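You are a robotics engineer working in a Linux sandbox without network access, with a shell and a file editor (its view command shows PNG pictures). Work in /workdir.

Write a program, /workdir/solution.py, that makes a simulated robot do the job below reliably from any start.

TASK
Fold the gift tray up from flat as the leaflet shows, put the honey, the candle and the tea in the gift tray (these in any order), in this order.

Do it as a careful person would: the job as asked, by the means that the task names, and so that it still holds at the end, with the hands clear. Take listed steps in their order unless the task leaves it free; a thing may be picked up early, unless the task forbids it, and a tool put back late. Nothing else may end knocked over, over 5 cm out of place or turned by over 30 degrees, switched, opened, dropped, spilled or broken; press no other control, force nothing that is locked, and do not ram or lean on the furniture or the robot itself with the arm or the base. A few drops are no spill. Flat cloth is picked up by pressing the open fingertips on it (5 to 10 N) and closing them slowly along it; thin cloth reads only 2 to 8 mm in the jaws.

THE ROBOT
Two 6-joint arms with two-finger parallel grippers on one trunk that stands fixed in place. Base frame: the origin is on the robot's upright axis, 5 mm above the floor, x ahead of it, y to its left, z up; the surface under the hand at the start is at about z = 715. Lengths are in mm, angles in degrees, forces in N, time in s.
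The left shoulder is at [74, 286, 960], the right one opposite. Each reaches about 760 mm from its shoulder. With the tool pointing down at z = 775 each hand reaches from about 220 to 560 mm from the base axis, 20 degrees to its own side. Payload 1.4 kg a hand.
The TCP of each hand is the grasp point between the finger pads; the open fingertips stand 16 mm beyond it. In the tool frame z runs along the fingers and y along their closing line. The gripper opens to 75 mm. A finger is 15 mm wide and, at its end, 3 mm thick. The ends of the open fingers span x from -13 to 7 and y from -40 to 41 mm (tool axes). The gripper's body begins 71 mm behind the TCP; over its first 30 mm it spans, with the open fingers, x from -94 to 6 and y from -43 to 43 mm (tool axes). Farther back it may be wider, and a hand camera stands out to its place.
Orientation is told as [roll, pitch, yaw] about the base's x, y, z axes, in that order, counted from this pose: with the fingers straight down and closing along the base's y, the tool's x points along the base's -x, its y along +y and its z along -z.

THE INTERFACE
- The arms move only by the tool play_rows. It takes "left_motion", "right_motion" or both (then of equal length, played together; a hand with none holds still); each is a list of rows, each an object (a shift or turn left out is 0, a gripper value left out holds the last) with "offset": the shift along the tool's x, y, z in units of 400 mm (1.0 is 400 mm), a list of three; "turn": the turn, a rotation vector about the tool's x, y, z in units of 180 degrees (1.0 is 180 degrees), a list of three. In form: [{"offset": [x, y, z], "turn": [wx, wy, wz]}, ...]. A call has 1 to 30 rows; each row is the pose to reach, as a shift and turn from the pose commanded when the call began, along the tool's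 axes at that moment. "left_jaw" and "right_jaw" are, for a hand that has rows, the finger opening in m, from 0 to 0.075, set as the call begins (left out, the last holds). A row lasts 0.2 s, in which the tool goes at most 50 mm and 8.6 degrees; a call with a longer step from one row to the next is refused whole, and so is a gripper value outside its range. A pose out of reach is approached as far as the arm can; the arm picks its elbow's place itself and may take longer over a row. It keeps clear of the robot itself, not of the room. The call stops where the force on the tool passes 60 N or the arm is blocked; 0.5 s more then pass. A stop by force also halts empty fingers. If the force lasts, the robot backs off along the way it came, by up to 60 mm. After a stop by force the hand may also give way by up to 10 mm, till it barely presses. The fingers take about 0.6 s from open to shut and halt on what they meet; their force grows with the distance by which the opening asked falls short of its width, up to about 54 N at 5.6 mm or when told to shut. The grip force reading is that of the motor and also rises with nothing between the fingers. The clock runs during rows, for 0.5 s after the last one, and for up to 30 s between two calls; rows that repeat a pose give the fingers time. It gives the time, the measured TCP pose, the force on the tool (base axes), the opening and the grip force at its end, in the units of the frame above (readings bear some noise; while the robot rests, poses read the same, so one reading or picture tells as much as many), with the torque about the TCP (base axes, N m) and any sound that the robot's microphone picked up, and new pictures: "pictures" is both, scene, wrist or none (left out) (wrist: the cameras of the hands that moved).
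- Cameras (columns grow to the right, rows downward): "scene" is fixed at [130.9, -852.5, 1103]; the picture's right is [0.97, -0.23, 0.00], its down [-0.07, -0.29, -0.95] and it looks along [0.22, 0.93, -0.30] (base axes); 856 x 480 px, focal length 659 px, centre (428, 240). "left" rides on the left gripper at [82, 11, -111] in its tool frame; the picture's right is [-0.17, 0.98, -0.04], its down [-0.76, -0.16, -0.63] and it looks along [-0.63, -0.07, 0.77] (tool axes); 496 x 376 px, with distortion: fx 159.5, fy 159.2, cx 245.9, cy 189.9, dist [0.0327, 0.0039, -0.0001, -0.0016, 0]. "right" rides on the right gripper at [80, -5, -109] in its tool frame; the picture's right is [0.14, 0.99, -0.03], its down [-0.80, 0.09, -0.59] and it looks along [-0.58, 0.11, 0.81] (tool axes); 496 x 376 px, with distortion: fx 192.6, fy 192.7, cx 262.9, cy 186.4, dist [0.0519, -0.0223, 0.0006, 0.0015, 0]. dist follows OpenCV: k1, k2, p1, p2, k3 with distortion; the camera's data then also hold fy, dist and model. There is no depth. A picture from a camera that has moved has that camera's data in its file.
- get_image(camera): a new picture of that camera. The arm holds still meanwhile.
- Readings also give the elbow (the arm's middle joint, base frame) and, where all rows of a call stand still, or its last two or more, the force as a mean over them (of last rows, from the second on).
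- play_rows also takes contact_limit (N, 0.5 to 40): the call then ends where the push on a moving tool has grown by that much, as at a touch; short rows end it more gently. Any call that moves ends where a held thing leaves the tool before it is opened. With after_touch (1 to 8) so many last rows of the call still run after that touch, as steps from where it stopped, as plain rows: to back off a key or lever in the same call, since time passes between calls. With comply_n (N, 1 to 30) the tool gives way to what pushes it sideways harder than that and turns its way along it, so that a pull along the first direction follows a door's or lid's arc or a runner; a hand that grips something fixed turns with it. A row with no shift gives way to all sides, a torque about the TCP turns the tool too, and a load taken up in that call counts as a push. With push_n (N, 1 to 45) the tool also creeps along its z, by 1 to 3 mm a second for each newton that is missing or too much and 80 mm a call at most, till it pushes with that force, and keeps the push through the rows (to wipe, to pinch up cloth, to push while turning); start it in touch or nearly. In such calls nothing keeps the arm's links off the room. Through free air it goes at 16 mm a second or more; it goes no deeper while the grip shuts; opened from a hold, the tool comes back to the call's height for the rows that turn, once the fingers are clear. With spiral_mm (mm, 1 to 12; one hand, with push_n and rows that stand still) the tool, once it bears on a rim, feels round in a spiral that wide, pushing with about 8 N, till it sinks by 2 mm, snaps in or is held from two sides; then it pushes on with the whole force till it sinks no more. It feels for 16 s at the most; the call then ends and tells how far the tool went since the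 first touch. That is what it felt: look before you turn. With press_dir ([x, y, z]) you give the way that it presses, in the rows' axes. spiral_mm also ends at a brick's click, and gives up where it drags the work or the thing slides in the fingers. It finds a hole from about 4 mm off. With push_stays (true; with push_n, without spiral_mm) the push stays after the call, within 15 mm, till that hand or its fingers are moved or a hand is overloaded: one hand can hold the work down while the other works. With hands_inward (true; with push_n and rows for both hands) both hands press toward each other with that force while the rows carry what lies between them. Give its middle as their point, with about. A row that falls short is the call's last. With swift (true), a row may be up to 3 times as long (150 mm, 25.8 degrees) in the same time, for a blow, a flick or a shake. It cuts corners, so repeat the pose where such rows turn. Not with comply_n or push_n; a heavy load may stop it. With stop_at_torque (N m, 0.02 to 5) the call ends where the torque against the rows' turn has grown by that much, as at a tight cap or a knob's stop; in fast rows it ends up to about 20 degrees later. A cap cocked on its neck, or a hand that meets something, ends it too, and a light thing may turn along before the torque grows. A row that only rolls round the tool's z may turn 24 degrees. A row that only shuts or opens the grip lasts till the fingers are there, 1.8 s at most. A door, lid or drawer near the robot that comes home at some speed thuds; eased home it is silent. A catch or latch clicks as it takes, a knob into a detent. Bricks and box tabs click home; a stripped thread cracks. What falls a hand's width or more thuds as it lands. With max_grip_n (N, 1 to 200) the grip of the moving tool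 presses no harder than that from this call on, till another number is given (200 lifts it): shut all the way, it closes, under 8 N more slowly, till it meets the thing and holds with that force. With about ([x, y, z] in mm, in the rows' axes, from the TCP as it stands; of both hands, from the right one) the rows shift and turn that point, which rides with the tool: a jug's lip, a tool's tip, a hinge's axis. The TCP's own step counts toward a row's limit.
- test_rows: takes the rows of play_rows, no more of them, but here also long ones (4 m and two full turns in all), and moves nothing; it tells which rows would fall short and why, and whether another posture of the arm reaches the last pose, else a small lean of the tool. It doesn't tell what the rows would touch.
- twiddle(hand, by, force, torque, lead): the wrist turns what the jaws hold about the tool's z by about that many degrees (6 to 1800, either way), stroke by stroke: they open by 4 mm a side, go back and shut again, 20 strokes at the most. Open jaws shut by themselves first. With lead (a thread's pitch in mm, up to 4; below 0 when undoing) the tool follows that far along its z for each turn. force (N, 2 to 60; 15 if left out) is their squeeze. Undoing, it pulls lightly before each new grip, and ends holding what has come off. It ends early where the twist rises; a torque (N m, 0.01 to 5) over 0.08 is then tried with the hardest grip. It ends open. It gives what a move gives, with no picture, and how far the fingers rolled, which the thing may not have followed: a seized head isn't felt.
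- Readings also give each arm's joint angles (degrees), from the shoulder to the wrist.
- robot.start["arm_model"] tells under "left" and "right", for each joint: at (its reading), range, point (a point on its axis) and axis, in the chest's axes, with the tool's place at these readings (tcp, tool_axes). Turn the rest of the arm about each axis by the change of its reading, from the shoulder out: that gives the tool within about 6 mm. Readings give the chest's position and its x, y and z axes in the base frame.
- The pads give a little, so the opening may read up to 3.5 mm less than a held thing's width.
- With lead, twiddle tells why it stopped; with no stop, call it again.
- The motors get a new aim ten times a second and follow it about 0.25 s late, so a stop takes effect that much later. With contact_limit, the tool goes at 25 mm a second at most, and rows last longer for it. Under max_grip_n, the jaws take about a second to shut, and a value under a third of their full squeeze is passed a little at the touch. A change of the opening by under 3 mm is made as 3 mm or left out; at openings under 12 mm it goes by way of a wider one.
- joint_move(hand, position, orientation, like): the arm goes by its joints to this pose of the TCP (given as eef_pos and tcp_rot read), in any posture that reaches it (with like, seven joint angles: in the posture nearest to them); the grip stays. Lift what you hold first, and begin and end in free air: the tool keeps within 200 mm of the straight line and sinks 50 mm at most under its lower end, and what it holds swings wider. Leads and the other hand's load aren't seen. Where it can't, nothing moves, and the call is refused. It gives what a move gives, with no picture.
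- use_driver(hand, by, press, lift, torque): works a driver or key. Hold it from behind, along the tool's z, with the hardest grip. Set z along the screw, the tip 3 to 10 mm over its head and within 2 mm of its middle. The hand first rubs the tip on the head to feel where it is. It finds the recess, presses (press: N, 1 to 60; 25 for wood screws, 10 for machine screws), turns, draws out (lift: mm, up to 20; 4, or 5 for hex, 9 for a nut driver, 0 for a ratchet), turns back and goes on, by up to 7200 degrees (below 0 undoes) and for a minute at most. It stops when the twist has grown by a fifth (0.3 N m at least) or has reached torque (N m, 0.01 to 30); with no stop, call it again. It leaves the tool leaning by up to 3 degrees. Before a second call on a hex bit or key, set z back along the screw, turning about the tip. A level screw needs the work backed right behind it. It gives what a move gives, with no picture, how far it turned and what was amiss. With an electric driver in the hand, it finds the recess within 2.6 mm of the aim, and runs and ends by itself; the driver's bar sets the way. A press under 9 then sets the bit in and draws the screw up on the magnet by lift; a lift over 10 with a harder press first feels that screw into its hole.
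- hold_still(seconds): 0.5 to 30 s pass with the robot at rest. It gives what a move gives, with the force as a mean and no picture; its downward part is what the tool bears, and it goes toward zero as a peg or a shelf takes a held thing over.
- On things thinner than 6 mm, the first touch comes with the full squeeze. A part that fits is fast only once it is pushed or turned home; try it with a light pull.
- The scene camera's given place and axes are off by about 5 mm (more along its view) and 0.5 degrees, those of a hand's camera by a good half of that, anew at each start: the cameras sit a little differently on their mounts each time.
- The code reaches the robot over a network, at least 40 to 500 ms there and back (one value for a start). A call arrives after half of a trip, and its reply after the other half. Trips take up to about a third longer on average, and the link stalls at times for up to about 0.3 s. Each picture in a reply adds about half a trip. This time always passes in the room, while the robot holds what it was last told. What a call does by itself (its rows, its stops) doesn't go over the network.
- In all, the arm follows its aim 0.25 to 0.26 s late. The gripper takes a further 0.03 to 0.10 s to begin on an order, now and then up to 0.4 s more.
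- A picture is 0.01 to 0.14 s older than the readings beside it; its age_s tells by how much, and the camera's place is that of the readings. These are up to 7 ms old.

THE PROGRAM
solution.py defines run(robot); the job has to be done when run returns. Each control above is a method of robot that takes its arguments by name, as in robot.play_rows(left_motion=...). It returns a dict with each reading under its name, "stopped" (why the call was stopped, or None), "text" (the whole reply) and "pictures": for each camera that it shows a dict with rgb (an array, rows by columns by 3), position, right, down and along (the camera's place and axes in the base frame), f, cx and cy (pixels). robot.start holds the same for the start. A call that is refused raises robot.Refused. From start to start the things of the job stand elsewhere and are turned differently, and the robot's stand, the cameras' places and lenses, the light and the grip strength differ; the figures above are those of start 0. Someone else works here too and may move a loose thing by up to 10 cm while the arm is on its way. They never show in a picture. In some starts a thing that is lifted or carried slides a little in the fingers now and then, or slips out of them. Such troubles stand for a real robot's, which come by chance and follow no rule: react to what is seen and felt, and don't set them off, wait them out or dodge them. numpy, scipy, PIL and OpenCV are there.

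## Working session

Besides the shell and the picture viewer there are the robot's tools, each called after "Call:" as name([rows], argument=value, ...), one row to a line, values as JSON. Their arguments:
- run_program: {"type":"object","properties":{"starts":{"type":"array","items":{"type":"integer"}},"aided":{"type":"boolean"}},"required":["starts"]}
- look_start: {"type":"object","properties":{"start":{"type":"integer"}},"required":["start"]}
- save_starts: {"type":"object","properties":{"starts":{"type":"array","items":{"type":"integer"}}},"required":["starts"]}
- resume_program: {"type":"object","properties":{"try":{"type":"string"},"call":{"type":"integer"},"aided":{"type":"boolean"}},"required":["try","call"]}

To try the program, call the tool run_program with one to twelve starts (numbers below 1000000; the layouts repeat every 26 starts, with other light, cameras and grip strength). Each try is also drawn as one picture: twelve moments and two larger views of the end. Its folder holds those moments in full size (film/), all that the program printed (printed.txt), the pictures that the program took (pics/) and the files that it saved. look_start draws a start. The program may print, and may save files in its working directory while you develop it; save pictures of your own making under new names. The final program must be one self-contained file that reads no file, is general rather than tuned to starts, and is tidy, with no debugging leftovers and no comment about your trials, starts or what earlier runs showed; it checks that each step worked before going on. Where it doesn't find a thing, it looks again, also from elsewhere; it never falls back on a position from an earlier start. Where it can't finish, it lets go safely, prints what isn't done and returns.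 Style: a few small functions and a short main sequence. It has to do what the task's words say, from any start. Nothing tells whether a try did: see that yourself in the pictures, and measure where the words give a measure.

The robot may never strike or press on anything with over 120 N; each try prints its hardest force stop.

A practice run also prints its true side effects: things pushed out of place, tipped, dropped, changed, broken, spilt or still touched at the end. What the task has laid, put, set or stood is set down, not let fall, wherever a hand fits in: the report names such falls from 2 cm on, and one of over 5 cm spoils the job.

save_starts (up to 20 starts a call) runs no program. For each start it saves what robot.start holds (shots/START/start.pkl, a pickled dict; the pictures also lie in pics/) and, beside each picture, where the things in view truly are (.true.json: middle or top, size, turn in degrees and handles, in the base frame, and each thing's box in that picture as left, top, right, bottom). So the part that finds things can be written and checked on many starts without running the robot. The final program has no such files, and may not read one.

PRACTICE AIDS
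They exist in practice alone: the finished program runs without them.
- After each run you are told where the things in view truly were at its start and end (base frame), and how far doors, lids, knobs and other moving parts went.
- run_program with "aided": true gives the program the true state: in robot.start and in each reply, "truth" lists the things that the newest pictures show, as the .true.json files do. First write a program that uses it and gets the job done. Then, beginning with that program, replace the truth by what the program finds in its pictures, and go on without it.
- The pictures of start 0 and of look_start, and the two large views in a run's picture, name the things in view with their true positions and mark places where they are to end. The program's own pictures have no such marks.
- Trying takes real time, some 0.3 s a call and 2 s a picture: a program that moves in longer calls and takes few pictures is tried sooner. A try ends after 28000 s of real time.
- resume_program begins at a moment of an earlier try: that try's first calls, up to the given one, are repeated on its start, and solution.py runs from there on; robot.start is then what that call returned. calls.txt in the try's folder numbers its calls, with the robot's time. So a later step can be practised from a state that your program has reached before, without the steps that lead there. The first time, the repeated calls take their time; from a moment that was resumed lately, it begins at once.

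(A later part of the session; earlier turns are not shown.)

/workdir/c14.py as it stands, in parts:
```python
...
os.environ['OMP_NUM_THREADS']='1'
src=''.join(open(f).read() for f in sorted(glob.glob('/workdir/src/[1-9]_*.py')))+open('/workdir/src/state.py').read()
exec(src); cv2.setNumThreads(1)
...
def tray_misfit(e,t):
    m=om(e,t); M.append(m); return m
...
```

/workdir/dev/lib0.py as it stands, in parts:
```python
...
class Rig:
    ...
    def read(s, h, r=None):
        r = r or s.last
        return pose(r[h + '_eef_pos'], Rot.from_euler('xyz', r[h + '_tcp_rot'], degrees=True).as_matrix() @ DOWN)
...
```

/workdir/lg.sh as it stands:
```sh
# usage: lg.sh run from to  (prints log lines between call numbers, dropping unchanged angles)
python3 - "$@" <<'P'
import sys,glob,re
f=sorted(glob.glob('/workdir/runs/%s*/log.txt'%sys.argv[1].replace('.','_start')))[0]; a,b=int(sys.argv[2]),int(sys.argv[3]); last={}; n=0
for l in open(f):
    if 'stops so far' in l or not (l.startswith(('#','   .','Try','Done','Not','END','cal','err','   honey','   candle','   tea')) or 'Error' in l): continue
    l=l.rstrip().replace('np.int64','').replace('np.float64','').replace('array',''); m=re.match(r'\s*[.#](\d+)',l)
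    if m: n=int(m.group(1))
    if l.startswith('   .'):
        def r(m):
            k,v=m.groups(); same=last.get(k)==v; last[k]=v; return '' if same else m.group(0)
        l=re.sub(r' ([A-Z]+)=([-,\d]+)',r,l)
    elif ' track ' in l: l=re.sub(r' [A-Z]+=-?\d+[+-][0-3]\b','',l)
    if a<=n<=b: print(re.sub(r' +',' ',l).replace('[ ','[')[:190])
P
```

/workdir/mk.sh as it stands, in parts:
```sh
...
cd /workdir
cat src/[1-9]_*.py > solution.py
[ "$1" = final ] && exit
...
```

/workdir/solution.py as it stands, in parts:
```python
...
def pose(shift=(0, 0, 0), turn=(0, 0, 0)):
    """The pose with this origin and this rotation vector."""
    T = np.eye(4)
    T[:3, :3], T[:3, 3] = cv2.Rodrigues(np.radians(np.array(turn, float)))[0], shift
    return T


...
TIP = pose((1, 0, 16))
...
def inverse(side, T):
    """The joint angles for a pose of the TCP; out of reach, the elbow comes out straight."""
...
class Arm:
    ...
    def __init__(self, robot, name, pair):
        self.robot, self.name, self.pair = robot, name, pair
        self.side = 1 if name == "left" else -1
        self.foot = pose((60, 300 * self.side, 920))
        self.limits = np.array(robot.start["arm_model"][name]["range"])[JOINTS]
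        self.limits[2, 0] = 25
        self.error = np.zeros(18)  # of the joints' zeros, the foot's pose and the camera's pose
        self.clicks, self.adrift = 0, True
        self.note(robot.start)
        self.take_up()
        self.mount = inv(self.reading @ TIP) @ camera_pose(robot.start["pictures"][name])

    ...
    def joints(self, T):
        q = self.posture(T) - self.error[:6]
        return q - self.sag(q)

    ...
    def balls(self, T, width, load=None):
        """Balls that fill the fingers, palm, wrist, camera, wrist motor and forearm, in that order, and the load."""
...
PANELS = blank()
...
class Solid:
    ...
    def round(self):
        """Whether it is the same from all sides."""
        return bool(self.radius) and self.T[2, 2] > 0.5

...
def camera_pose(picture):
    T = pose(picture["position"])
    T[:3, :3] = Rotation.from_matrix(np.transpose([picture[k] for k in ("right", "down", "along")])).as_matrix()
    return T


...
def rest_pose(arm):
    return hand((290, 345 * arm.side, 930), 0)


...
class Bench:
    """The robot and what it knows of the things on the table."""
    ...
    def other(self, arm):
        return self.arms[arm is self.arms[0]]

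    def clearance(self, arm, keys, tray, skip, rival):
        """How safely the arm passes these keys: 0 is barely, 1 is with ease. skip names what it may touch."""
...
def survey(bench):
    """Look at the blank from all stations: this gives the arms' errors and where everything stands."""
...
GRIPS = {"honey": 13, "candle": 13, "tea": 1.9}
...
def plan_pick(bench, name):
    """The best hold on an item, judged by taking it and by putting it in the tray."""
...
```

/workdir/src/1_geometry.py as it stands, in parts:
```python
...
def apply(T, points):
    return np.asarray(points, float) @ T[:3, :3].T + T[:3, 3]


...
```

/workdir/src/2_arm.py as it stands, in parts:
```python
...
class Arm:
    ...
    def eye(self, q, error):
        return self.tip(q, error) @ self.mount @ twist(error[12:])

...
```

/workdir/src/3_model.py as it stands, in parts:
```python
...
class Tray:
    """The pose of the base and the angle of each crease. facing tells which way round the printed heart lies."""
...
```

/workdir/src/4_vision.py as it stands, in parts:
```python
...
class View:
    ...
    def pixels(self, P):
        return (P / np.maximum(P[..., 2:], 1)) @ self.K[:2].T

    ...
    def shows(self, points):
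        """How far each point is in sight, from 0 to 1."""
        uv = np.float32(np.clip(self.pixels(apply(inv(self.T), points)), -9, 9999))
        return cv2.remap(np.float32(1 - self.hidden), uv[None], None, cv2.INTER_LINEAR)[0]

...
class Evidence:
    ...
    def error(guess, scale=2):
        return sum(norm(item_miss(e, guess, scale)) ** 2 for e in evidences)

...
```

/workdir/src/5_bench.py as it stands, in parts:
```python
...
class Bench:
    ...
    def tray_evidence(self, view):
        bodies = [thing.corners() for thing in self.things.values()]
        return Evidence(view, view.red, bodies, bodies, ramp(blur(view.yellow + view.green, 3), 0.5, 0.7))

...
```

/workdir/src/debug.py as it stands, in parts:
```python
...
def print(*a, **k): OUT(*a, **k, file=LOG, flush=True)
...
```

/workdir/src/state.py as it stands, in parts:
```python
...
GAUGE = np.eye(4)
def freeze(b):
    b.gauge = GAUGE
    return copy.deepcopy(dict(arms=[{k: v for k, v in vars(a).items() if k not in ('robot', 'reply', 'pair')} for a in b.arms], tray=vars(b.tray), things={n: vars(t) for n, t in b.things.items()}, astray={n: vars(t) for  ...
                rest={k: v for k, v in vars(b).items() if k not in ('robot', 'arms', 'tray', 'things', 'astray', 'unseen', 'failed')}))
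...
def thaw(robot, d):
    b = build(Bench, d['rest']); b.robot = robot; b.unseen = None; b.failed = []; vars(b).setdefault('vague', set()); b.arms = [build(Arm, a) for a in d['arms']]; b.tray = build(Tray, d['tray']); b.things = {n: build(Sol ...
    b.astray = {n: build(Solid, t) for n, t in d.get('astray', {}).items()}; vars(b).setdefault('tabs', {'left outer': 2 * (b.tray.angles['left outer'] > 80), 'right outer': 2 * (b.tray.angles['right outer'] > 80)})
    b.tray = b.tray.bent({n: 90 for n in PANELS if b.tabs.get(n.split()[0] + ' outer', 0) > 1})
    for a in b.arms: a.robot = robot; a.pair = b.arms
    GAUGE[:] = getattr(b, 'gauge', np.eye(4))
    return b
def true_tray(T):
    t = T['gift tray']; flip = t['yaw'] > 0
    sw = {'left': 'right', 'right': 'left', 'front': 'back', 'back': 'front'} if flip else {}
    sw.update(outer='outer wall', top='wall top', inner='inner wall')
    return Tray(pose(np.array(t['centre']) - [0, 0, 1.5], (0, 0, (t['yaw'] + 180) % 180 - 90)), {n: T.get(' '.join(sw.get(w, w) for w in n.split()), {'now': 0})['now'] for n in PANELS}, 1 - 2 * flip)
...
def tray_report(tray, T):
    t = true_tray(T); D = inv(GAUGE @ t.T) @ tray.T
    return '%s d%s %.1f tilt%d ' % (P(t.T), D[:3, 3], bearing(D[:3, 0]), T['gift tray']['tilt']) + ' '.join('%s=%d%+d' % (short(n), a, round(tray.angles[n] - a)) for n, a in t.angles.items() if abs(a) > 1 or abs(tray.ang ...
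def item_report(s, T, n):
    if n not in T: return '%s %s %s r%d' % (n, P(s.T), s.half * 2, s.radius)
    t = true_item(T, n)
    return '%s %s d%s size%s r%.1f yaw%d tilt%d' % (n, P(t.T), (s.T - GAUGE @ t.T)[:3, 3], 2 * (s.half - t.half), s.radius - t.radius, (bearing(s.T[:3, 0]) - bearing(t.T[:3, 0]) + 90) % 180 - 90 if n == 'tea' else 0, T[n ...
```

```bash
cd /workdir && cat > dev/rebuild.py <<'E'
import sys, json, glob, os
exec(open('solution.py').read().split('\n\nHELP = ')[0]); exec(open('src/state.py').read())
run_, k = sys.argv[1], sys.argv[1].split('start')[1]
start = pickle.load(open('shots/%s/start.pkl' % k, 'rb'))
files = sorted(glob.glob('runs/%s/pics/*.png' % run_), key=lambda f: int(os.path.basename(f).split('_')[0]))[3:]
def pic(f):
    p = json.load(open(f[:-3] + 'json')); p['rgb'] = cv2.imread(f)[..., ::-1].copy(); return p
class R:
    Refused = RuntimeError
    def __init__(s): s.start = start; s.i = 0
    def get_image(s, camera):
        f = files[s.i]; s.i += 1; assert camera in f, (camera, f); p = pic(f)
        if camera != 'scene':
            a = b.arms[camera == 'right']; a.q = inverse(a.side, camera_pose(p) @ inv(a.mount) @ inv(TIP)); a.goal = a.q
        return {'pictures': {camera: p}}
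b = Bench(R())
def park(s, a): a.q = a.goal = a.joints(rest_pose(a))
Bench.park = park; Bench.hover = lambda *a, **k: None
survey(b)
T = {t['name'].replace('gift tray ', ''): t for f in glob.glob('shots/%s/pics/*.true.json' % k) for t in json.load(open(f))['things']}
print(tray_report(b.tray, T)); GAUGE[:3, 3] = (b.tray.T - true_tray(T).T)[:3, 3]
for n in GRIPS: print(item_report(b.things[n], T, n))
for a in b.arms: print(a.error)
pickle.dump((freeze(b), int(sys.argv[2]), T), open('runs/%s/s%s.pkl' % (run_, sys.argv[2]), 'wb'))
E
(python3 dev/rebuild.py 151_start91 654 > /tmp/r91.txt 2>&1 &) ; time python3 dev/rebuild.py 151_start96 700; sleep 5; cat /tmp/r91.txt
```

```text
(333,-120,-15) d[-0.4  2.2 -5.1] 0.2 tilt0 
honey (413,233,98) d[  92.4 -510.1    2.2] size[0.  0.  3.4] r-1.8 yaw0 tilt0
candle (504,-275,85) d[-90.6 505.8  -1.3] size[ 0.   0.  -3.6] r1.8 yaw0 tilt0
tea (456,-394,-35) d[ 2.  -2.6  0.2] size[ 2.6  1.9 -0.6] r0.0 yaw0 tilt0
[-1.5  2.5 -1.7  0.7  0.7 -0.8  0.   1.   2.8 -1.8  1.1  0.2 -6.8 -2.4 -1.9 -1.5  1.   1.1]
[-1.3 -1.5  0.7 -1.6 -1.4 -4.4 -0.  -1.  -2.8  2.   1.  -0.1 11.7  0.4 -0.5 -0.8 -1.7 -2. ]Traceback (most recent call last):
  File "/workdir/dev/rebuild.py", line 19, in <module>
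    survey(b)
    ~~~~~~^^^
  File "<string>", line 1004, in survey
  File "<string>", line 1017, in find_items
  File "<string>", line 1031, in search
  File "<string>", line 876, in view
  File "/workdir/dev/rebuild.py", line 12, in get_image
    f = files[s.i]; s.i += 1; assert camera in f, (camera, f); p = pic(f)
                                     ^^^^^^^^^^^
AssertionError: ('left', 'runs/151_start96/pics/056_right.png')

real	0m40.937s
user	0m41.025s
sys	0m0.566s
```

```bash
cd /workdir; cat lq.sh; grep -h "^error" runs/141_*/log.txt runs/13[0-9]_*/log.txt | head -8; cat runs/151_start91/pics/000_left.json; echo; cat shots/91/pics/000_left.json; echo; for r in "130_start65 565 600" "130_start65 653 670" "121_start37 708 726"; do set -- $r; echo == $1; awk -v a=$2 -v b=$3 '{n=$1; gsub(/[^0-9]/,"",n); if (n+0>=a && n+0<=b) print}' runs/$1/log.txt | sed -E 's/ (FW|BW|[LR][FB]E)=[-+0-9]+//g' | cut -c1-150; done
```

```text
sh lg.sh $1 $2 ${3:-9999} | sed -E 's/ \([-0-9,]+\)//; s/ err / /; s/ [LR][FB]E=[0-9]+//g; s/\.[0-9] / /g; s/\.[0-9]$//; s/; the commanded.*//; s/ [lr] \[/ [/' | cut -c1-110
error [ 0.5 -1.3  1.   0.7  2.3  1.3 -0.  -1.5 -1.5  0.1 -0.8 -0.1  0.1  3.1  0.6  0.2 -0.  -0. ]
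error [ 0.5 -0.6  0.7  0.6  1.2  2.5  0.   1.5  1.5  0.3 -0.7  0.1  3.   2.7  5.4 -0.   0.2  0.1]
error [-1.2 -0.6 -0.  -0.8 -0.6 -0.1  0.1 -0.3 -3.  -0.1 -0.5  0.1 -0.1  6.1 -0.6  0.2 -0.1 -0.1]
error [ 0.1  1.2 -2.3 -0.9 -1.  -0.1 -0.1  0.3  3.   0.6 -0.6  0.   0.5 -0.   0.9 -0.3  0.3  0.2]
error [-1.2  2.2 -4.7  7.4  1.   0.5  0.1  2.1 -1.4 -0.9  0.6  0.1 -2.5 -4.  -6.7 -0.1  0.   0.2]
error [ 0.2 -0.7  0.8 -0.4 -1.1  2.1 -0.1 -2.1  1.4 -0.1 -0.3  0.   0.2  4.8  3.7 -0.3 -0.   0. ]
error [ 1.3 -0.  -1.3 -0.2  2.  -4.3 -0.3 -1.4  0.  -0.2 -0.6 -0.1 -2.2  1.5 -3.1 -0.  -0.4 -0. ]
error [-1.8  0.5 -0.3  2.5 -1.4  4.4  0.3  1.4 -0.   0.3 -1.1 -0.2 -1.1  4.8  4.9 -0.3 -0.5 -0.2]
{"position": [186.6, 6.3, 1047.0], "right": [0.1882, 0.982, 0.0134], "down": [0.7972, -0.1607, 0.5819], "along": [0.5736, -0.0988, -0.8131], "f": 160.3, "cx": 250.5, "cy": 185.3, "fy": 161.3, "dist": [0.0292, 0.0027, 0.0008, 0.0012, 0], "model": "radial", "age_s": 0.034}
{"position": [186.6, 6.3, 1047.0], "right": [0.1882, 0.982, 0.0134], "down": [0.7972, -0.1607, 0.5819], "along": [0.5736, -0.0988, -0.8131], "f": 160.3, "cx": 250.5, "cy": 185.3, "fy": 161.3, "dist": [0.0292, 0.0027, 0.0008, 0.0012, 0], "model": "radial", "age_s": 0.034}
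== 130_start65
   .565 r [ -97 -292  203] err [-2 -3  0] F [3 0 1] w 0.0 g 41.8 (386,-61,-1) LO=89 LT=92 LI=86 RO=89 RT=69 RI=108
   .566 l [ 5 61  7] err [ 5 -4  3] F [-1  1 -1] w 0.0 g 42.2 (386,-61,-1) LO=89 LT=92 LI=86 RO=89 RT=69 RI=108
   .567 l [ 2 65 96] err [2 0 2] F [ 0  0 -2] w 0.0 g 42.8 (386,-61,-1) LO=89 LT=92 LI=86 RO=89 RT=69 RI=108
   .568 l [-105  401  202] err [-1  0 -1] F [ 2 -1  0] w 0.0 g 42.6 (386,-61,-1) LO=89 LT=92 LI=86 RO=89 RT=69 RI=108
   .569 r [  0 -97 116] err [ 0  0 -1] F [-3 -2  0] w 0.0 g 41.6 (386,-61,-1) LO=89 LT=92 LI=86 RO=89 RT=69 RI=108
#570 track (386,-61,-1) d[-0.3  1.7  0.8] 1.0 tilt0 LO=89+0 LT=92-2 LI=86+3 RO=89+0 RT=69-24 RI=108-18
   .571 r [  0 -98 116] err [ 0  0 -1] F [-3 -2 -1] w 0.0 g 42.2 (386,-61,-1) LO=89 LT=92 LI=86 RO=89 RT=69 RI=108
   .572 r [ -2 -96  63] err [-2  1 -1] F [ 1 -1  1] w 0.0 g 41.7 (386,-61,-1) LO=89 LT=92 LI=86 RO=89 RT=69 RI=108
   .573 r [ -2 -99  63] err [-2 -2 -1] F [-3 -2  0] w 0.0 g 41.8 (386,-61,-1) LO=89 LT=92 LI=86 RO=89 RT=69 RI=108
   .574 r [  0 -96  65] err [0 1 0] F [-3 -1  1] w 0.0 g 41.0 (386,-61,-1) LO=89 LT=92 LI=86 RO=89 RT=69 RI=108
   .575 r [ -1 -97  55] err [-1  0  0] F [ 0 -1  2] w 0.0 g 41.5 (386,-61,-1) LO=89 LT=92 LI=86 RO=89 RT=69 RI=108
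   .576 r [ -1 -96  55] err [-1  1 -1] F [ 0 -1  4] w 0.0 g 41.6 (386,-61,-1) LO=89 LT=92 LI=86 RO=89 RT=69 RI=108
   .577 r [ -1 -97  55] err [-1  1 -1] F [ 1 -1 30] w 0.0 g 41.3 (386,-61,-1) LO=89 LT=92 LI=86 RO=89 RT=70 RI=107
   .578 r [ -1 -97  55] err [-1  1 -1] F [ 1  0 30] w 0.0 g 41.7 (386,-61,-1) LO=89 LT=92 LI=86 RO=89 RT=70 RI=107
   .579 r [  0 -97  58] err [0 1 0] F [-1 -1 -2] w 0.0 g 41.7 (386,-61,-1) LO=89 LT=92 LI=86 RO=89 RT=70 RI=107
   .580 r [  0 -98 119] err [ 0 -1  2] F [ 0  0 -2] w 0.0 g 41.9 (386,-61,-1) LO=89 LT=92 LI=86 RO=89 RT=70 RI=107
   .581 r [ -1 -85 129] err [-1 -3 -1] F [-2 -1  0] w 0.0 g 41.9 (386,-61,-1) LO=89 LT=92 LI=86 RO=89 RT=70 RI=107
#582 track (386,-61,-1) d[ 2.5 -1.5  1.2] 0.3 tilt0 LO=89+0 LT=92-2 LI=86+3 RO=89+0 RT=70-70 RI=107+3
#582 t1045 STEP right outer
#582 t1045 PLAN 1.0 l grip_stroke ['front wall', 0, -90, 0]
   .583 r [ -97 -289  202] err [-2  0  0] F [3 0 0] w 0.0 g 41.7 (386,-61,-1) LO=89 LT=92 LI=86 RO=89 RT=70 RI=107
   .584 l [-70   3 101] err [-3  3  0] F [-3  3  1] w 45.2 g 0.2 (386,-61,-1) LO=89 LT=92 LI=86 RO=89 RT=70 RI=107
#585 track (386,-61,-1) d[-1.3 -0.1  0.1] 0.3 tilt0 LO=89+0 LT=92-2 LI=86+3 RO=89+0 RT=70-70 RI=107+2
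   .586 l [-70   2  98] err [-3  2 -4] F [ 3 -3  0] w 45.2 g 0.0 (386,-61,-1) LO=89 LT=92 LI=86 RO=89 RT=70 RI=107
   .587 l [-70   1  35] err [-3  1 -3] F [1 0 1] w 45.2 g 0.1 (386,-61,-1) LO=89 LT=92 LI=86 RO=89 RT=70 RI=107
   .588 l [-66   3  37] err [ 0  3 -1] F [-1  0 -2] w 45.2 g 0.1 (386,-61,-1) LO=89 LT=92 LI=86 RO=89 RT=70 RI=107
   .589 l [-67   0  39] err [-1  0  0] F [ 1  0 -2] w 45.2 g 0.0 (386,-61,-1) LO=89 LT=92 LI=86 RO=89 RT=70 RI=107
   .590 l [-65  -1  41] err [ 1 -1  3] F [ 1 -1  0] w 2.3 g 19.4 (386,-61,-2) LO=89 LT=92 LI=86 RO=89 RT=69 RI=107
   .591 l [-62  74  41] err [ 1 -4  1] F [ 1 -3  0] w 2.3 g 18.8 (389,11,-2) LO=89 LT=92 LI=86 RO=89 RT=69 RI=107
   .592 l [-61  76  41] err [ 3 -3  1] F [ 2 -2 -2] w 50.2 g 0.2 (389,11,-2) LO=89 LT=92 LI=86 RO=89 RT=69 RI=107
   .593 l [-63  78  31] err [ 0  0 -1] F [-1  0  2] w 30.0 g 0.1 (389,11,-2) LO=89 LT=92 LI=86 RO=89 RT=69 RI=107
   .594 l [-61  78  72] err [3 0 1] F [ 0  0 -1] w 30.0 g 0.0 (389,11,-2) LO=89 LT=92 LI=86 RO=89 RT=69 RI=107
   .595 l [-60  77  74] err [ 3 -1  2] F [0 0 0] w 0.0 g 41.2 (389,11,-2) LO=89 LT=92 LI=86 RO=89 RT=69 RI=107
   .596 l [  0  31 129] err [ 0  1 -1] F [-6  4  0] w 0.0 g 42.1 (389,11,-2) LO=89 LT=92 LI=86 RO=89 RT=69 RI=107
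#597 track (389,11,-2) d[ 1.9  4.3 -0.4] 0.6 tilt0 LO=89+0 LT=92-2 LI=86+3 RO=89+0 RT=69-70 RI=107+2
#597 t1087 PLAN 0.8 l hold_stroke [] + 0.3 r force_stroke ['right outer', -90, 0, 42, 24, 39]
   .598 l [19 56 96] err [ 0  1 -2] F [ 3 -3 -1] w 0.0 g 42.1 (389,11,-2) LO=89 LT=92 LI=86 RO=89 RT=69 RI=107
#599 track (389,11,-2) d[ 0.5  0.6 -1.7] 0.5 tilt0 LO=89+0 LT=92-2 LI=86+3 RO=89+0 RT=69-70 RI=107+2
   .600 l [21 55 97] err [ 1  0 -1] F [1 1 2] w 0.0 g 42.2 (389,11,-2) LO=89 LT=92 LI=86 RO=89 RT=69 RI=107
== 130_start65
   .653 r [ -94 -367  206] err [-2  0  0] F [4 1 0] w 0.0 g 40.1 (389,11,-2) LO=89 LT=92 LI=87 RO=89 RT=75 RI=103
   .654 l [20 53  8] err [2 0 1] F [-1  1  0] w 0.0 g 42.0 (389,11,-2) LO=89 LT=92 LI=87 RO=89 RT=75 RI=103
   .655 l [24 53 98] err [5 0 1] F [-1 -1 -1] w 0.0 g 41.7 (389,11,-2) LO=89 LT=92 LI=87 RO=89 RT=75 RI=103
   .656 l [  0 -96 115] err [ 0  1 -3] F [-4  5 -1] w 0.0 g 41.4 (389,11,-2) LO=89 LT=92 LI=87 RO=89 RT=75 RI=103
#657 track (389,11,-2) d[ 0.4 -0.6 -3.8] 0.4 tilt0 LO=89+0 LT=92-2 LI=87+3 RO=89+2 RT=75-56 RI=103-104
   .658 l [ -3 -96 115] err [-2  2 -3] F [-3  5  0] w 0.0 g 41.5 (389,11,-2) LO=89 LT=92 LI=87 RO=89 RT=75 RI=103
   .659 l [ -2 -96  60] err [-2  1 -4] F [0 0 1] w 0.0 g 42.0 (389,11,-2) LO=89 LT=92 LI=87 RO=89 RT=75 RI=103
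   .660 l [  0 -95  62] err [ 0  3 -2] F [ 3 -3 -1] w 0.0 g 42.1 (389,11,-2) LO=89 LT=92 LI=87 RO=89 RT=75 RI=103
   .661 l [  0 -98  65] err [ 0 -1  0] F [-1  0 -2] w 0.0 g 41.1 (389,11,-2) LO=89 LT=92 LI=87 RO=89 RT=75 RI=103
   .662 l [ -1 -98  59] err [-1 -1  3] F [-3  4  2] w 0.0 g 41.7 (389,11,-2) LO=89 LT=92 LI=87 RO=89 RT=80 RI=98
#663 TEXT heard: click, click
   .663 l [  0 -99  60] err [ 0 -2  4] F [ 1 -3  9] w 0.0 g 42.2 (389,11,-2) LO=89 LT=92 LI=87 RO=89 RT=80 RI=98
   .664 l [  0 -98  59] err [ 0 -1  4] F [-1  1 31] w 0.0 g 41.5 (389,11,-2) LO=89 LT=92 LI=87 RO=90 RT=90 RI=90
   .665 l [  0 -98  59] err [ 0 -1  4] F [-2  1 32] w 0.0 g 41.7 (389,11,-2) LO=89 LT=92 LI=87 RO=90 RT=90 RI=90
   .666 l [   1 -100   67] err [ 1 -3  9] F [-1  1 -1] w 0.0 g 42.0 (389,11,-2) LO=89 LT=92 LI=87 RO=89 RT=89 RI=90
   .667 l [  2 -98 118] err [2 0 1] F [-4  5  0] w 0.0 g 41.7 (389,11,-2) LO=89 LT=92 LI=87 RO=89 RT=89 RI=90
   .668 l [-17 -62 128] err [ 0  3 -2] F [ 4 -5  1] w 0.0 g 41.4 (389,11,-2) LO=89 LT=92 LI=87 RO=89 RT=89 RI=90
#669 track (389,11,-2) d[2.3 3.2 0.2] 0.6 tilt0 LO=89+0 LT=92-2 LI=87+3 RO=89+0 RT=89-89 RI=90+21
== 121_start37
   .708 l [-29 420 198] err [-7  1  0] F [ 3 -1  1] w 0.0 g 31.2 (389,-77,7) LO=89 LT=73 LI=105 RO=89 RT=83 RI=95
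   .709 r [ 17 -56   4] err [-2 -1 -2] F [ 0  0 -2] w 0.0 g 45.5 (389,-77,7) LO=89 LT=73 LI=105 RO=89 RT=83 RI=95
   .710 r [ 22 -55  97] err [2 1 1] F [ 0  0 -2] w 0.0 g 45.1 (389,-77,7) LO=89 LT=73 LI=105 RO=89 RT=83 RI=95
   .711 r [-132 -262  198] err [-2  1  0] F [ 0  1 -2] w 0.0 g 45.7 (389,-77,7) LO=89 LT=73 LI=105 RO=89 RT=83 RI=95
   .712 l [ -2  95 115] err [-2 -2 -2] F [-3  5  0] w 0.0 g 30.8 (389,-77,7) LO=89 LT=73 LI=105 RO=89 RT=83 RI=95
#713 track (389,-77,7) d[-0.8 -0.5  1.3] 2.0 tilt0 LO=89+0 LT=73-73 LI=105+9 RO=89+0 RT=83+6 RI=95-6
   .714 l [ -1  96 115] err [-1 -2 -3] F [ 1 -2  1] w 0.0 g 30.7 (389,-77,7) LO=89 LT=73 LI=105 RO=89 RT=83 RI=95
   .715 l [-2 96 62] err [-2 -1 -3] F [0 0 1] w 0.0 g 31.3 (389,-77,7) LO=89 LT=73 LI=105 RO=89 RT=83 RI=95
   .716 l [-2 99 63] err [-1  2 -1] F [ 1 -2  0] w 0.0 g 30.8 (389,-77,7) LO=89 LT=73 LI=105 RO=89 RT=83 RI=95
   .717 l [-1 99 62] err [-1  1 -3] F [ 3 -3 -1] w 0.0 g 30.9 (389,-77,7) LO=89 LT=73 LI=105 RO=89 RT=83 RI=95
   .718 l [ 0 98 64] err [0 1 0] F [-1  0 -2] w 0.0 g 31.3 (389,-77,7) LO=89 LT=73 LI=105 RO=89 RT=83 RI=95
   .719 l [ 1 96 58] err [ 1 -1  2] F [-1  0  1] w 0.0 g 30.5 (389,-77,7) LO=89 LT=73 LI=105 RO=89 RT=83 RI=95
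   .720 l [ 1 96 56] err [ 1 -1  1] F [0 0 6] w 0.0 g 31.0 (389,-77,7) LO=89 LT=73 LI=105 RO=89 RT=83 RI=95
#721 TEXT heard: click, click
   .721 l [-1 93 53] err [-1 -4 -3] F [ 0 -2 29] w 0.0 g 30.9 (389,-76,7) LO=89 LT=90 LI=89 RO=89 RT=83 RI=95
   .722 l [-1 93 53] err [-1 -5 -3] F [ 1 -3 28] w 0.0 g 31.3 (389,-76,7) LO=89 LT=91 LI=88 RO=89 RT=83 RI=95
   .723 l [  1 100  58] err [1 2 0] F [ 1  0 -2] w 0.0 g 30.7 (389,-76,7) LO=89 LT=90 LI=88 RO=89 RT=83 RI=95
   .724 l [  2  99 119] err [2 1 2] F [ 0 -1 -2] w 0.0 g 31.3 (389,-76,7) LO=89 LT=90 LI=88 RO=89 RT=83 RI=95
   .725 l [  0  84 127] err [ 0  2 -3] F [-3  4  0] w 0.0 g 30.8 (389,-76,7) LO=89 LT=90 LI=88 RO=89 RT=83 RI=95
#726 track (389,-76,7) d[0.3 0.5 0.8] 2.7 tilt0 LO=89+0 LT=90-1 LI=88+16 RO=89+0 RT=83+6 RI=95-6
```

```bash
cd /workdir && python3 - <<'E'
s=open('dev/rebuild.py').read()
s=s.replace("survey(b)\n","""cal0 = calibrate; SIGHTS = []
def calibrate(bench, sights):
    r = cal0(bench, sights); SIGHTS[:] = sights; return r
def residuals(bench, sights):
    rim, out = Tray(np.eye(4)).rim()[::9], []
    for arm, q, view, seen in sights:
        P = rim[view.shows(apply(view.T @ seen, rim)) > 0.5]
        d = view.pixels(apply(inv(arm.eye(q, arm.error)) @ bench.tray.T, P)) - view.pixels(apply(seen, P))
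        out.append('%s%.1f/%d/%.3f' % (arm.name[0], np.sqrt((d ** 2).mean()), len(P), tray_misfit(bench.tray_evidence(view), bench.tray)))
    return ' '.join(out)
if len(sys.argv) < 3:
    def find_items(*a): raise SystemExit
    def find_leaflet(*a, f=find_leaflet):
        if SIGHTS: raise SystemExit
        return f(*a)
try: survey(b)
finally:
    print(run_, 'rms %.2f' % cal0(b, SIGHTS), residuals(b, SIGHTS), b.arms[0].error[12:], b.arms[1].error[12:])
    pickle.dump([(a.name, q, seen) for a, q, v, seen in SIGHTS], open('/tmp/sights_%s.pkl' % k, 'wb'))
""")
open('dev/rebuild.py','w').write(s)
E
(python3 dev/rebuild.py 151_start91 > /tmp/r91.txt 2>&1 &) ; time python3 dev/rebuild.py 151_start96; sleep 3; cat /tmp/r91.txt; for f in runs/1[0-4][0-9]_*/log.txt; do grep -h "^cal" $f | tail -1; done | awk '{printf "%s:%s ", $2,$4}'
```

```text
151_start96 rms 1.40 l0.8/27/0.002 l0.9/20/0.002 l1.0/24/0.003 l2.8/34/0.056 l1.4/35/0.003 l1.1/29/0.010 r0.7/22/0.002 r0.5/20/0.001 r0.7/27/0.002 r1.3/28/0.051 r0.8/27/0.024 r0.8/16/0.009 [-7.1 -5.3 -1.3 -1.1  0.6  0.8] [ 5.3 -2.  -0.2 -0.3 -0.4 -0.8]
151_start91 rms 2.15 l0.6/40/0.003 l0.7/23/0.001 l1.3/23/0.004 l2.6/33/0.050 l1.1/31/0.007 l0.7/34/0.007 r1.0/40/0.002 r1.5/26/0.002 r1.9/26/0.001 r5.4/28/0.045 r1.1/21/0.026 r2.0/26/0.005 [-6.8 -2.4 -1.9 -1.5  1.   1.1] [11.7  0.4 -0.5 -0.8 -1.7 -2. ]
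14:0.64 14:0.72 14:0.65 14:0.74 14:0.60 14:0.63 14:0.83 14:0.63 14:0.65 14:0.74 14:0.92 14:0.78 14:0.64 14:0.59 14:0.60 14:0.67 14:0.74 14:0.68 14:0.60 14:0.76 14:0.76 14:0.64 14:0.76 14:0.72 14:0.87 14:0.70 14:0.73 14:0.65 14:0.69 14:0.83 14:0.63 14:0.72 14:0.76 14:0.52 14:0.71 14:0.65 14:0.59 14:0.73 14:0.59 14:0.82 14:0.79 14:2.26 14:0.69 14:0.56 14:0.74 14:0.71 14:0.73 14:0.58 14:0.84 14:0.73 
real	0m22.711s
user	0m21.772s
sys	0m0.343s
```

```bash
cd /workdir && python3 -c "
import cv2, numpy as np
names='016_left 019_left 021_left 024_left 026_left 029_left 031_left 012_left 035_right 038_right 040_right 043_right 045_right 048_right 050_right 054_right'.split()
ims=[]
for n in names:
    im=cv2.imread('runs/151_start91/pics/%s.png'%n); im=cv2.resize(im,(330,250),interpolation=cv2.INTER_AREA); cv2.putText(im,n,(5,20),0,0.6,(255,255,0),2); ims.append(im)
cv2.imwrite('/tmp/m91c.png',np.vstack([np.hstack(ims[i:i+4]) for i in range(0,16,4)]))
"
```

```text
(no output)
```

View /tmp/m91c.png

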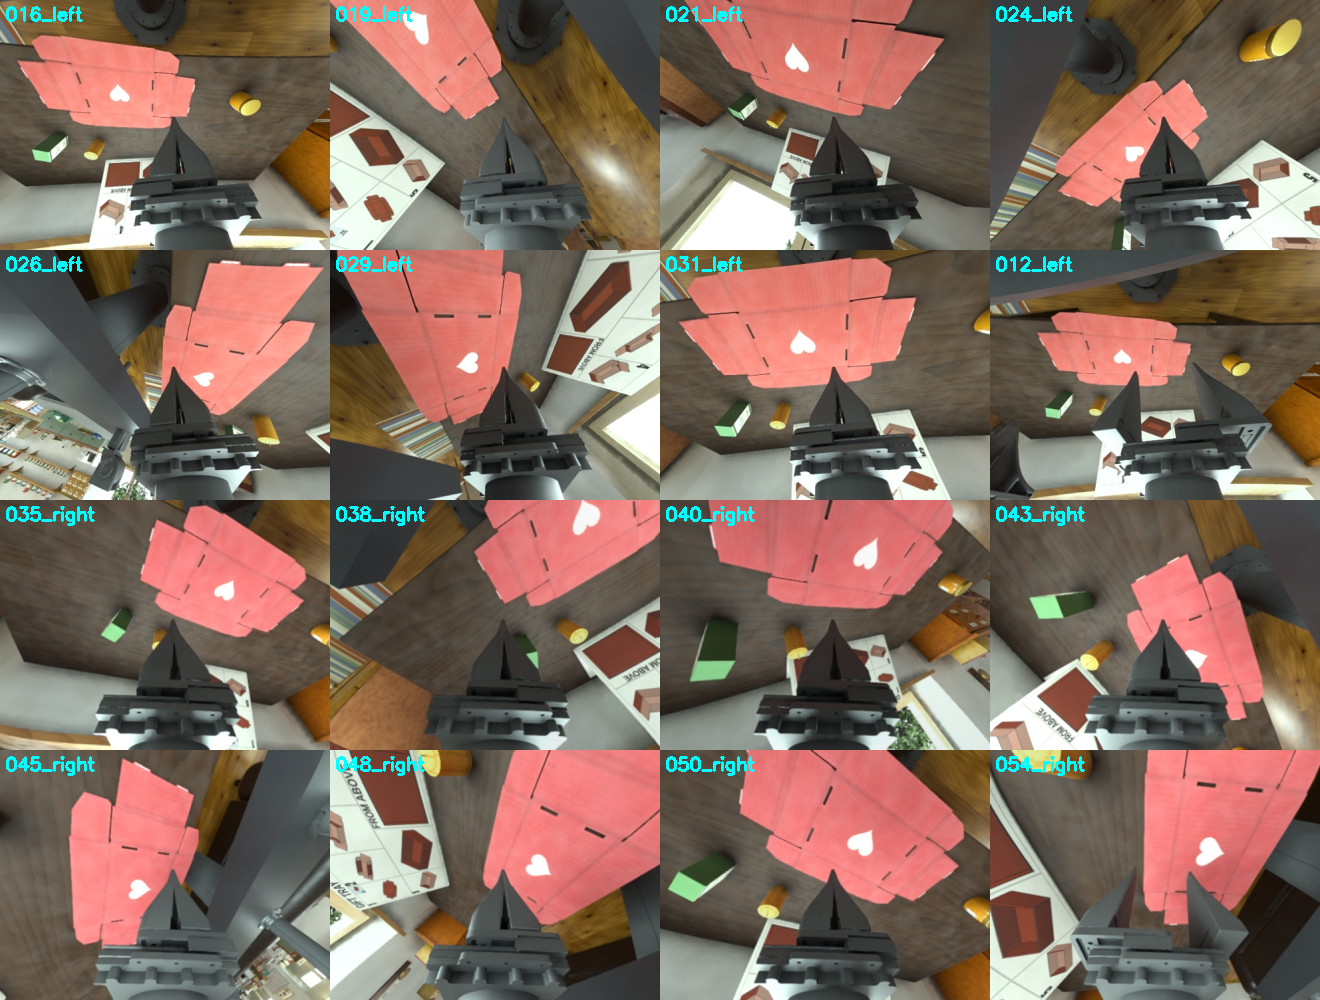

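```bash
cd /workdir && sed -i 's/a.goal = a.q$/a.goal = a.q; a.width = 75 * (s.i < 2)/' dev/rebuild.py && (python3 dev/rebuild.py 151_start91 654 > /tmp/r91.txt 2>&1 &) ; cd /workdir; time python3 dev/rebuild.py 151_start96 700; sleep 4; cat /tmp/r91.txt
```

```text
151_start96 rms 0.93 l0.9/26/0.002 l1.2/20/0.002 l1.4/26/0.003 l1.3/26/0.004 l0.7/26/0.003 l0.4/31/0.002 l1.7/26/0.003 r0.6/35/0.002 r0.4/20/0.002 r0.5/27/0.002 r0.6/19/0.002 r0.3/33/0.003 r0.6/25/0.001 r0.9/24/0.001 [-1.5  0.1 -2.1 -0.1 -0.1  0.1] [ 2.2  2.8 -2.5  0.1  0.3 -0. ]
(455,-126,-33) d[-9.   5.2 -1.6] 1.2 tilt0 
honey (360,30,-93) d[-1.1 -2.2  0.7] size[0.  0.  2.3] r-1.1 yaw0 tilt0
candle (347,-490,158) d[ 6.6 -2.5 -0.5] size[ 0.  0. -1.] r1.2 yaw0 tilt0
tea (337,-407,174) d[ 4.6 -4.3  0.1] size[ 0.5 -2.   1.1] r0.0 yaw0 tilt0
[-0.7  0.1 -0.2  2.5  1.8 -2.6  0.1 -4.2  1.7  0.  -0.5  0.1 -1.5  0.1 -2.1 -0.1 -0.1  0.1]
[ 0.8  0.1  0.8 -1.7  0.1 -4.3 -0.1  4.2 -1.7  0.7 -0.9  0.1  2.2  2.8 -2.5  0.1  0.3 -0. ]
151_start91 rms 0.62 l0.6/34/0.003 l0.5/23/0.001 l0.8/24/0.004 l1.1/27/0.003 l0.4/25/0.002 l0.4/30/0.003 l0.8/39/0.003 r0.3/40/0.002 r0.2/26/0.002 r0.5/26/0.001 r0.7/23/0.002 r0.6/25/0.003 r0.5/15/0.001 r0.5/30/0.001 [ 1.   2.1  0.9 -0.2 -0.1 -0.2] [ 1.   3.4 -1.7 -0.1  0.1 -0.1]
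(333,-120,-15) d[-0.6  4.4  3.7] 1.2 tilt0 
honey (413,233,98) d[  95.9 -505.7    2. ] size[0.  0.  2.9] r-1.9 yaw0 tilt0
candle (504,-275,85) d[-98.  506.6  -1.3] size[ 0.   0.  -3.5] r2.4 yaw0 tilt0
tea (456,-394,-35) d[6.5 0.3 0. ] size[ 2.6  1.9 -1. ] r0.0 yaw1 tilt0
[-0.9 -0.2 -0.2  1.4  0.5  0.7  0.1 -1.7  1.2  0.2 -0.7  0.1  1.   2.1  0.9 -0.2 -0.1 -0.2]
[ 0.7 -0.8 -0.  -1.1 -0.6 -3.5 -0.1  1.7 -1.2 -0.  -0.5  0.1  1.   3.4 -1.7 -0.1  0.1 -0.1]
real	0m42.123s
user	0m41.227s
sys	0m0.505s
```

```bash
cd /workdir && cat > dev/room96.py <<'E'
import sys, json, glob, os
exec(open('solution.py').read().split('\n\nHELP = ')[0]); exec(open('src/state.py').read())
d, n, T = pickle.load(open('runs/151_start96/s700.pkl', 'rb'))
b = thaw(None, d); b.vague = set()
b.tray = Tray(GAUGE @ pose((395, -119, 720.5)), dict.fromkeys(PANELS, 90))
print(b.tray.T[:3, 3], b.things['leaflet'].T, b.things['leaflet'].half)
z = b.tray.T[2, 3]
def place(n, x, y, up, yaw=0):
    s = b.things[n]; s.T = pose((x + GAUGE[0, 3], y + GAUGE[1, 3], z + up + s.half[2]), (0, 0, yaw))
for yaw in (0, 45, 90):
    place('honey', 311, 45, 0); place('candle', 367, -71, 3); place('tea', 366, -162, 3, yaw)
    t0 = time.time(); c, arm, st = plan_pick(b, 'honey'); keys = st(b.tray)
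    rest = b.other(arm).balls(rest_pose(b.other(arm)), 0)
    print(yaw, '%.2f' % c, arm.name, st.args[1:], [round(b.clearance(arm, [k], b.tray, ['honey'], rest), 2) for k in keys], apply(inv(b.tray.T), (keys[7].T @ keys[7].load.T)[:3, 3]), '%.1f s' % (time.time() - t0))
E
python3 dev/room96.py; grep -c . runs/151_start96/calls.txt; grep get_image runs/151_start96/calls.txt | tail -22 | awk '{printf "%s:%s ", $1, $2}'; ls runs/151_start96/pics/*.png | xargs -n1 basename | sort -n | tail -22 | tr '\n' ' '
python3 -c "
import cv2, numpy as np, glob, os
fs=sorted(glob.glob('runs/151_start96/pics/*.png'), key=lambda f:int(os.path.basename(f).split('_')[0]))[-16:]
ims=[]
for f in fs:
    im=cv2.resize(cv2.imread(f),(330,250),interpolation=cv2.INTER_AREA); cv2.putText(im,os.path.basename(f),(5,20),0,0.6,(255,255,0),2); ims.append(im)
cv2.imwrite('/tmp/m96.png',np.vstack([np.hstack(ims[i:i+4]) for i in range(0,16,4)]))
"
```

```text
[ 390.3 -109.7  718.9] [[   0.8    0.2    0.6  726.2]
 [  -0.2    1.    -0.1 -180.5]
 [  -0.6    0.     0.8  835.4]
 [   0.     0.     0.     1. ]] [ 10. 218. 152.]
0 0.86 right (90, 0, 34) [1, 1, 1, 1, np.float64(0.99), np.float64(0.96), np.float64(0.91), np.float64(0.88), np.float64(0.86), np.float64(0.88), 1] [24.   8.  31.2] 7.4 s
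45 0.74 right (90, 0, 34) [1, 1, 1, 1, np.float64(0.95), np.float64(0.95), np.float64(0.95), np.float64(0.95), np.float64(0.74), np.float64(0.96), 1] [24.   0.  31.2] 14.0 s
90 1.00 right (90, 0, 34) [1, 1, 1, 1, 1, 1, 1, 1, 1, 1, 1] [24.   8.  31.2] 2.8 s
701
587:1106.7 590:1117.7 592:1122.7 593:1123.0 595:1125.6 597:1128.8 599:1137.6 602:1146.3 605:1156.7 608:1168.0 611:1177.9 614:1186.6 616:1219.6 619:1222.4 637:1249.2 647:1265.4 648:1265.9 650:1299.6 653:1302.4 689:1348.3 699:1365.5 700:1366.0 640_right.png 643_left.png 645_left.png 646_left.png 648_left.png 650_left.png 652_left.png 655_right.png 659_left.png 662_right.png 665_left.png 668_right.png 671_right.png 674_right.png 692_right.png 702_right.png 703_right.png 706_right.png 709_right.png 745_right.png 755_right.png 756_right.png 
```

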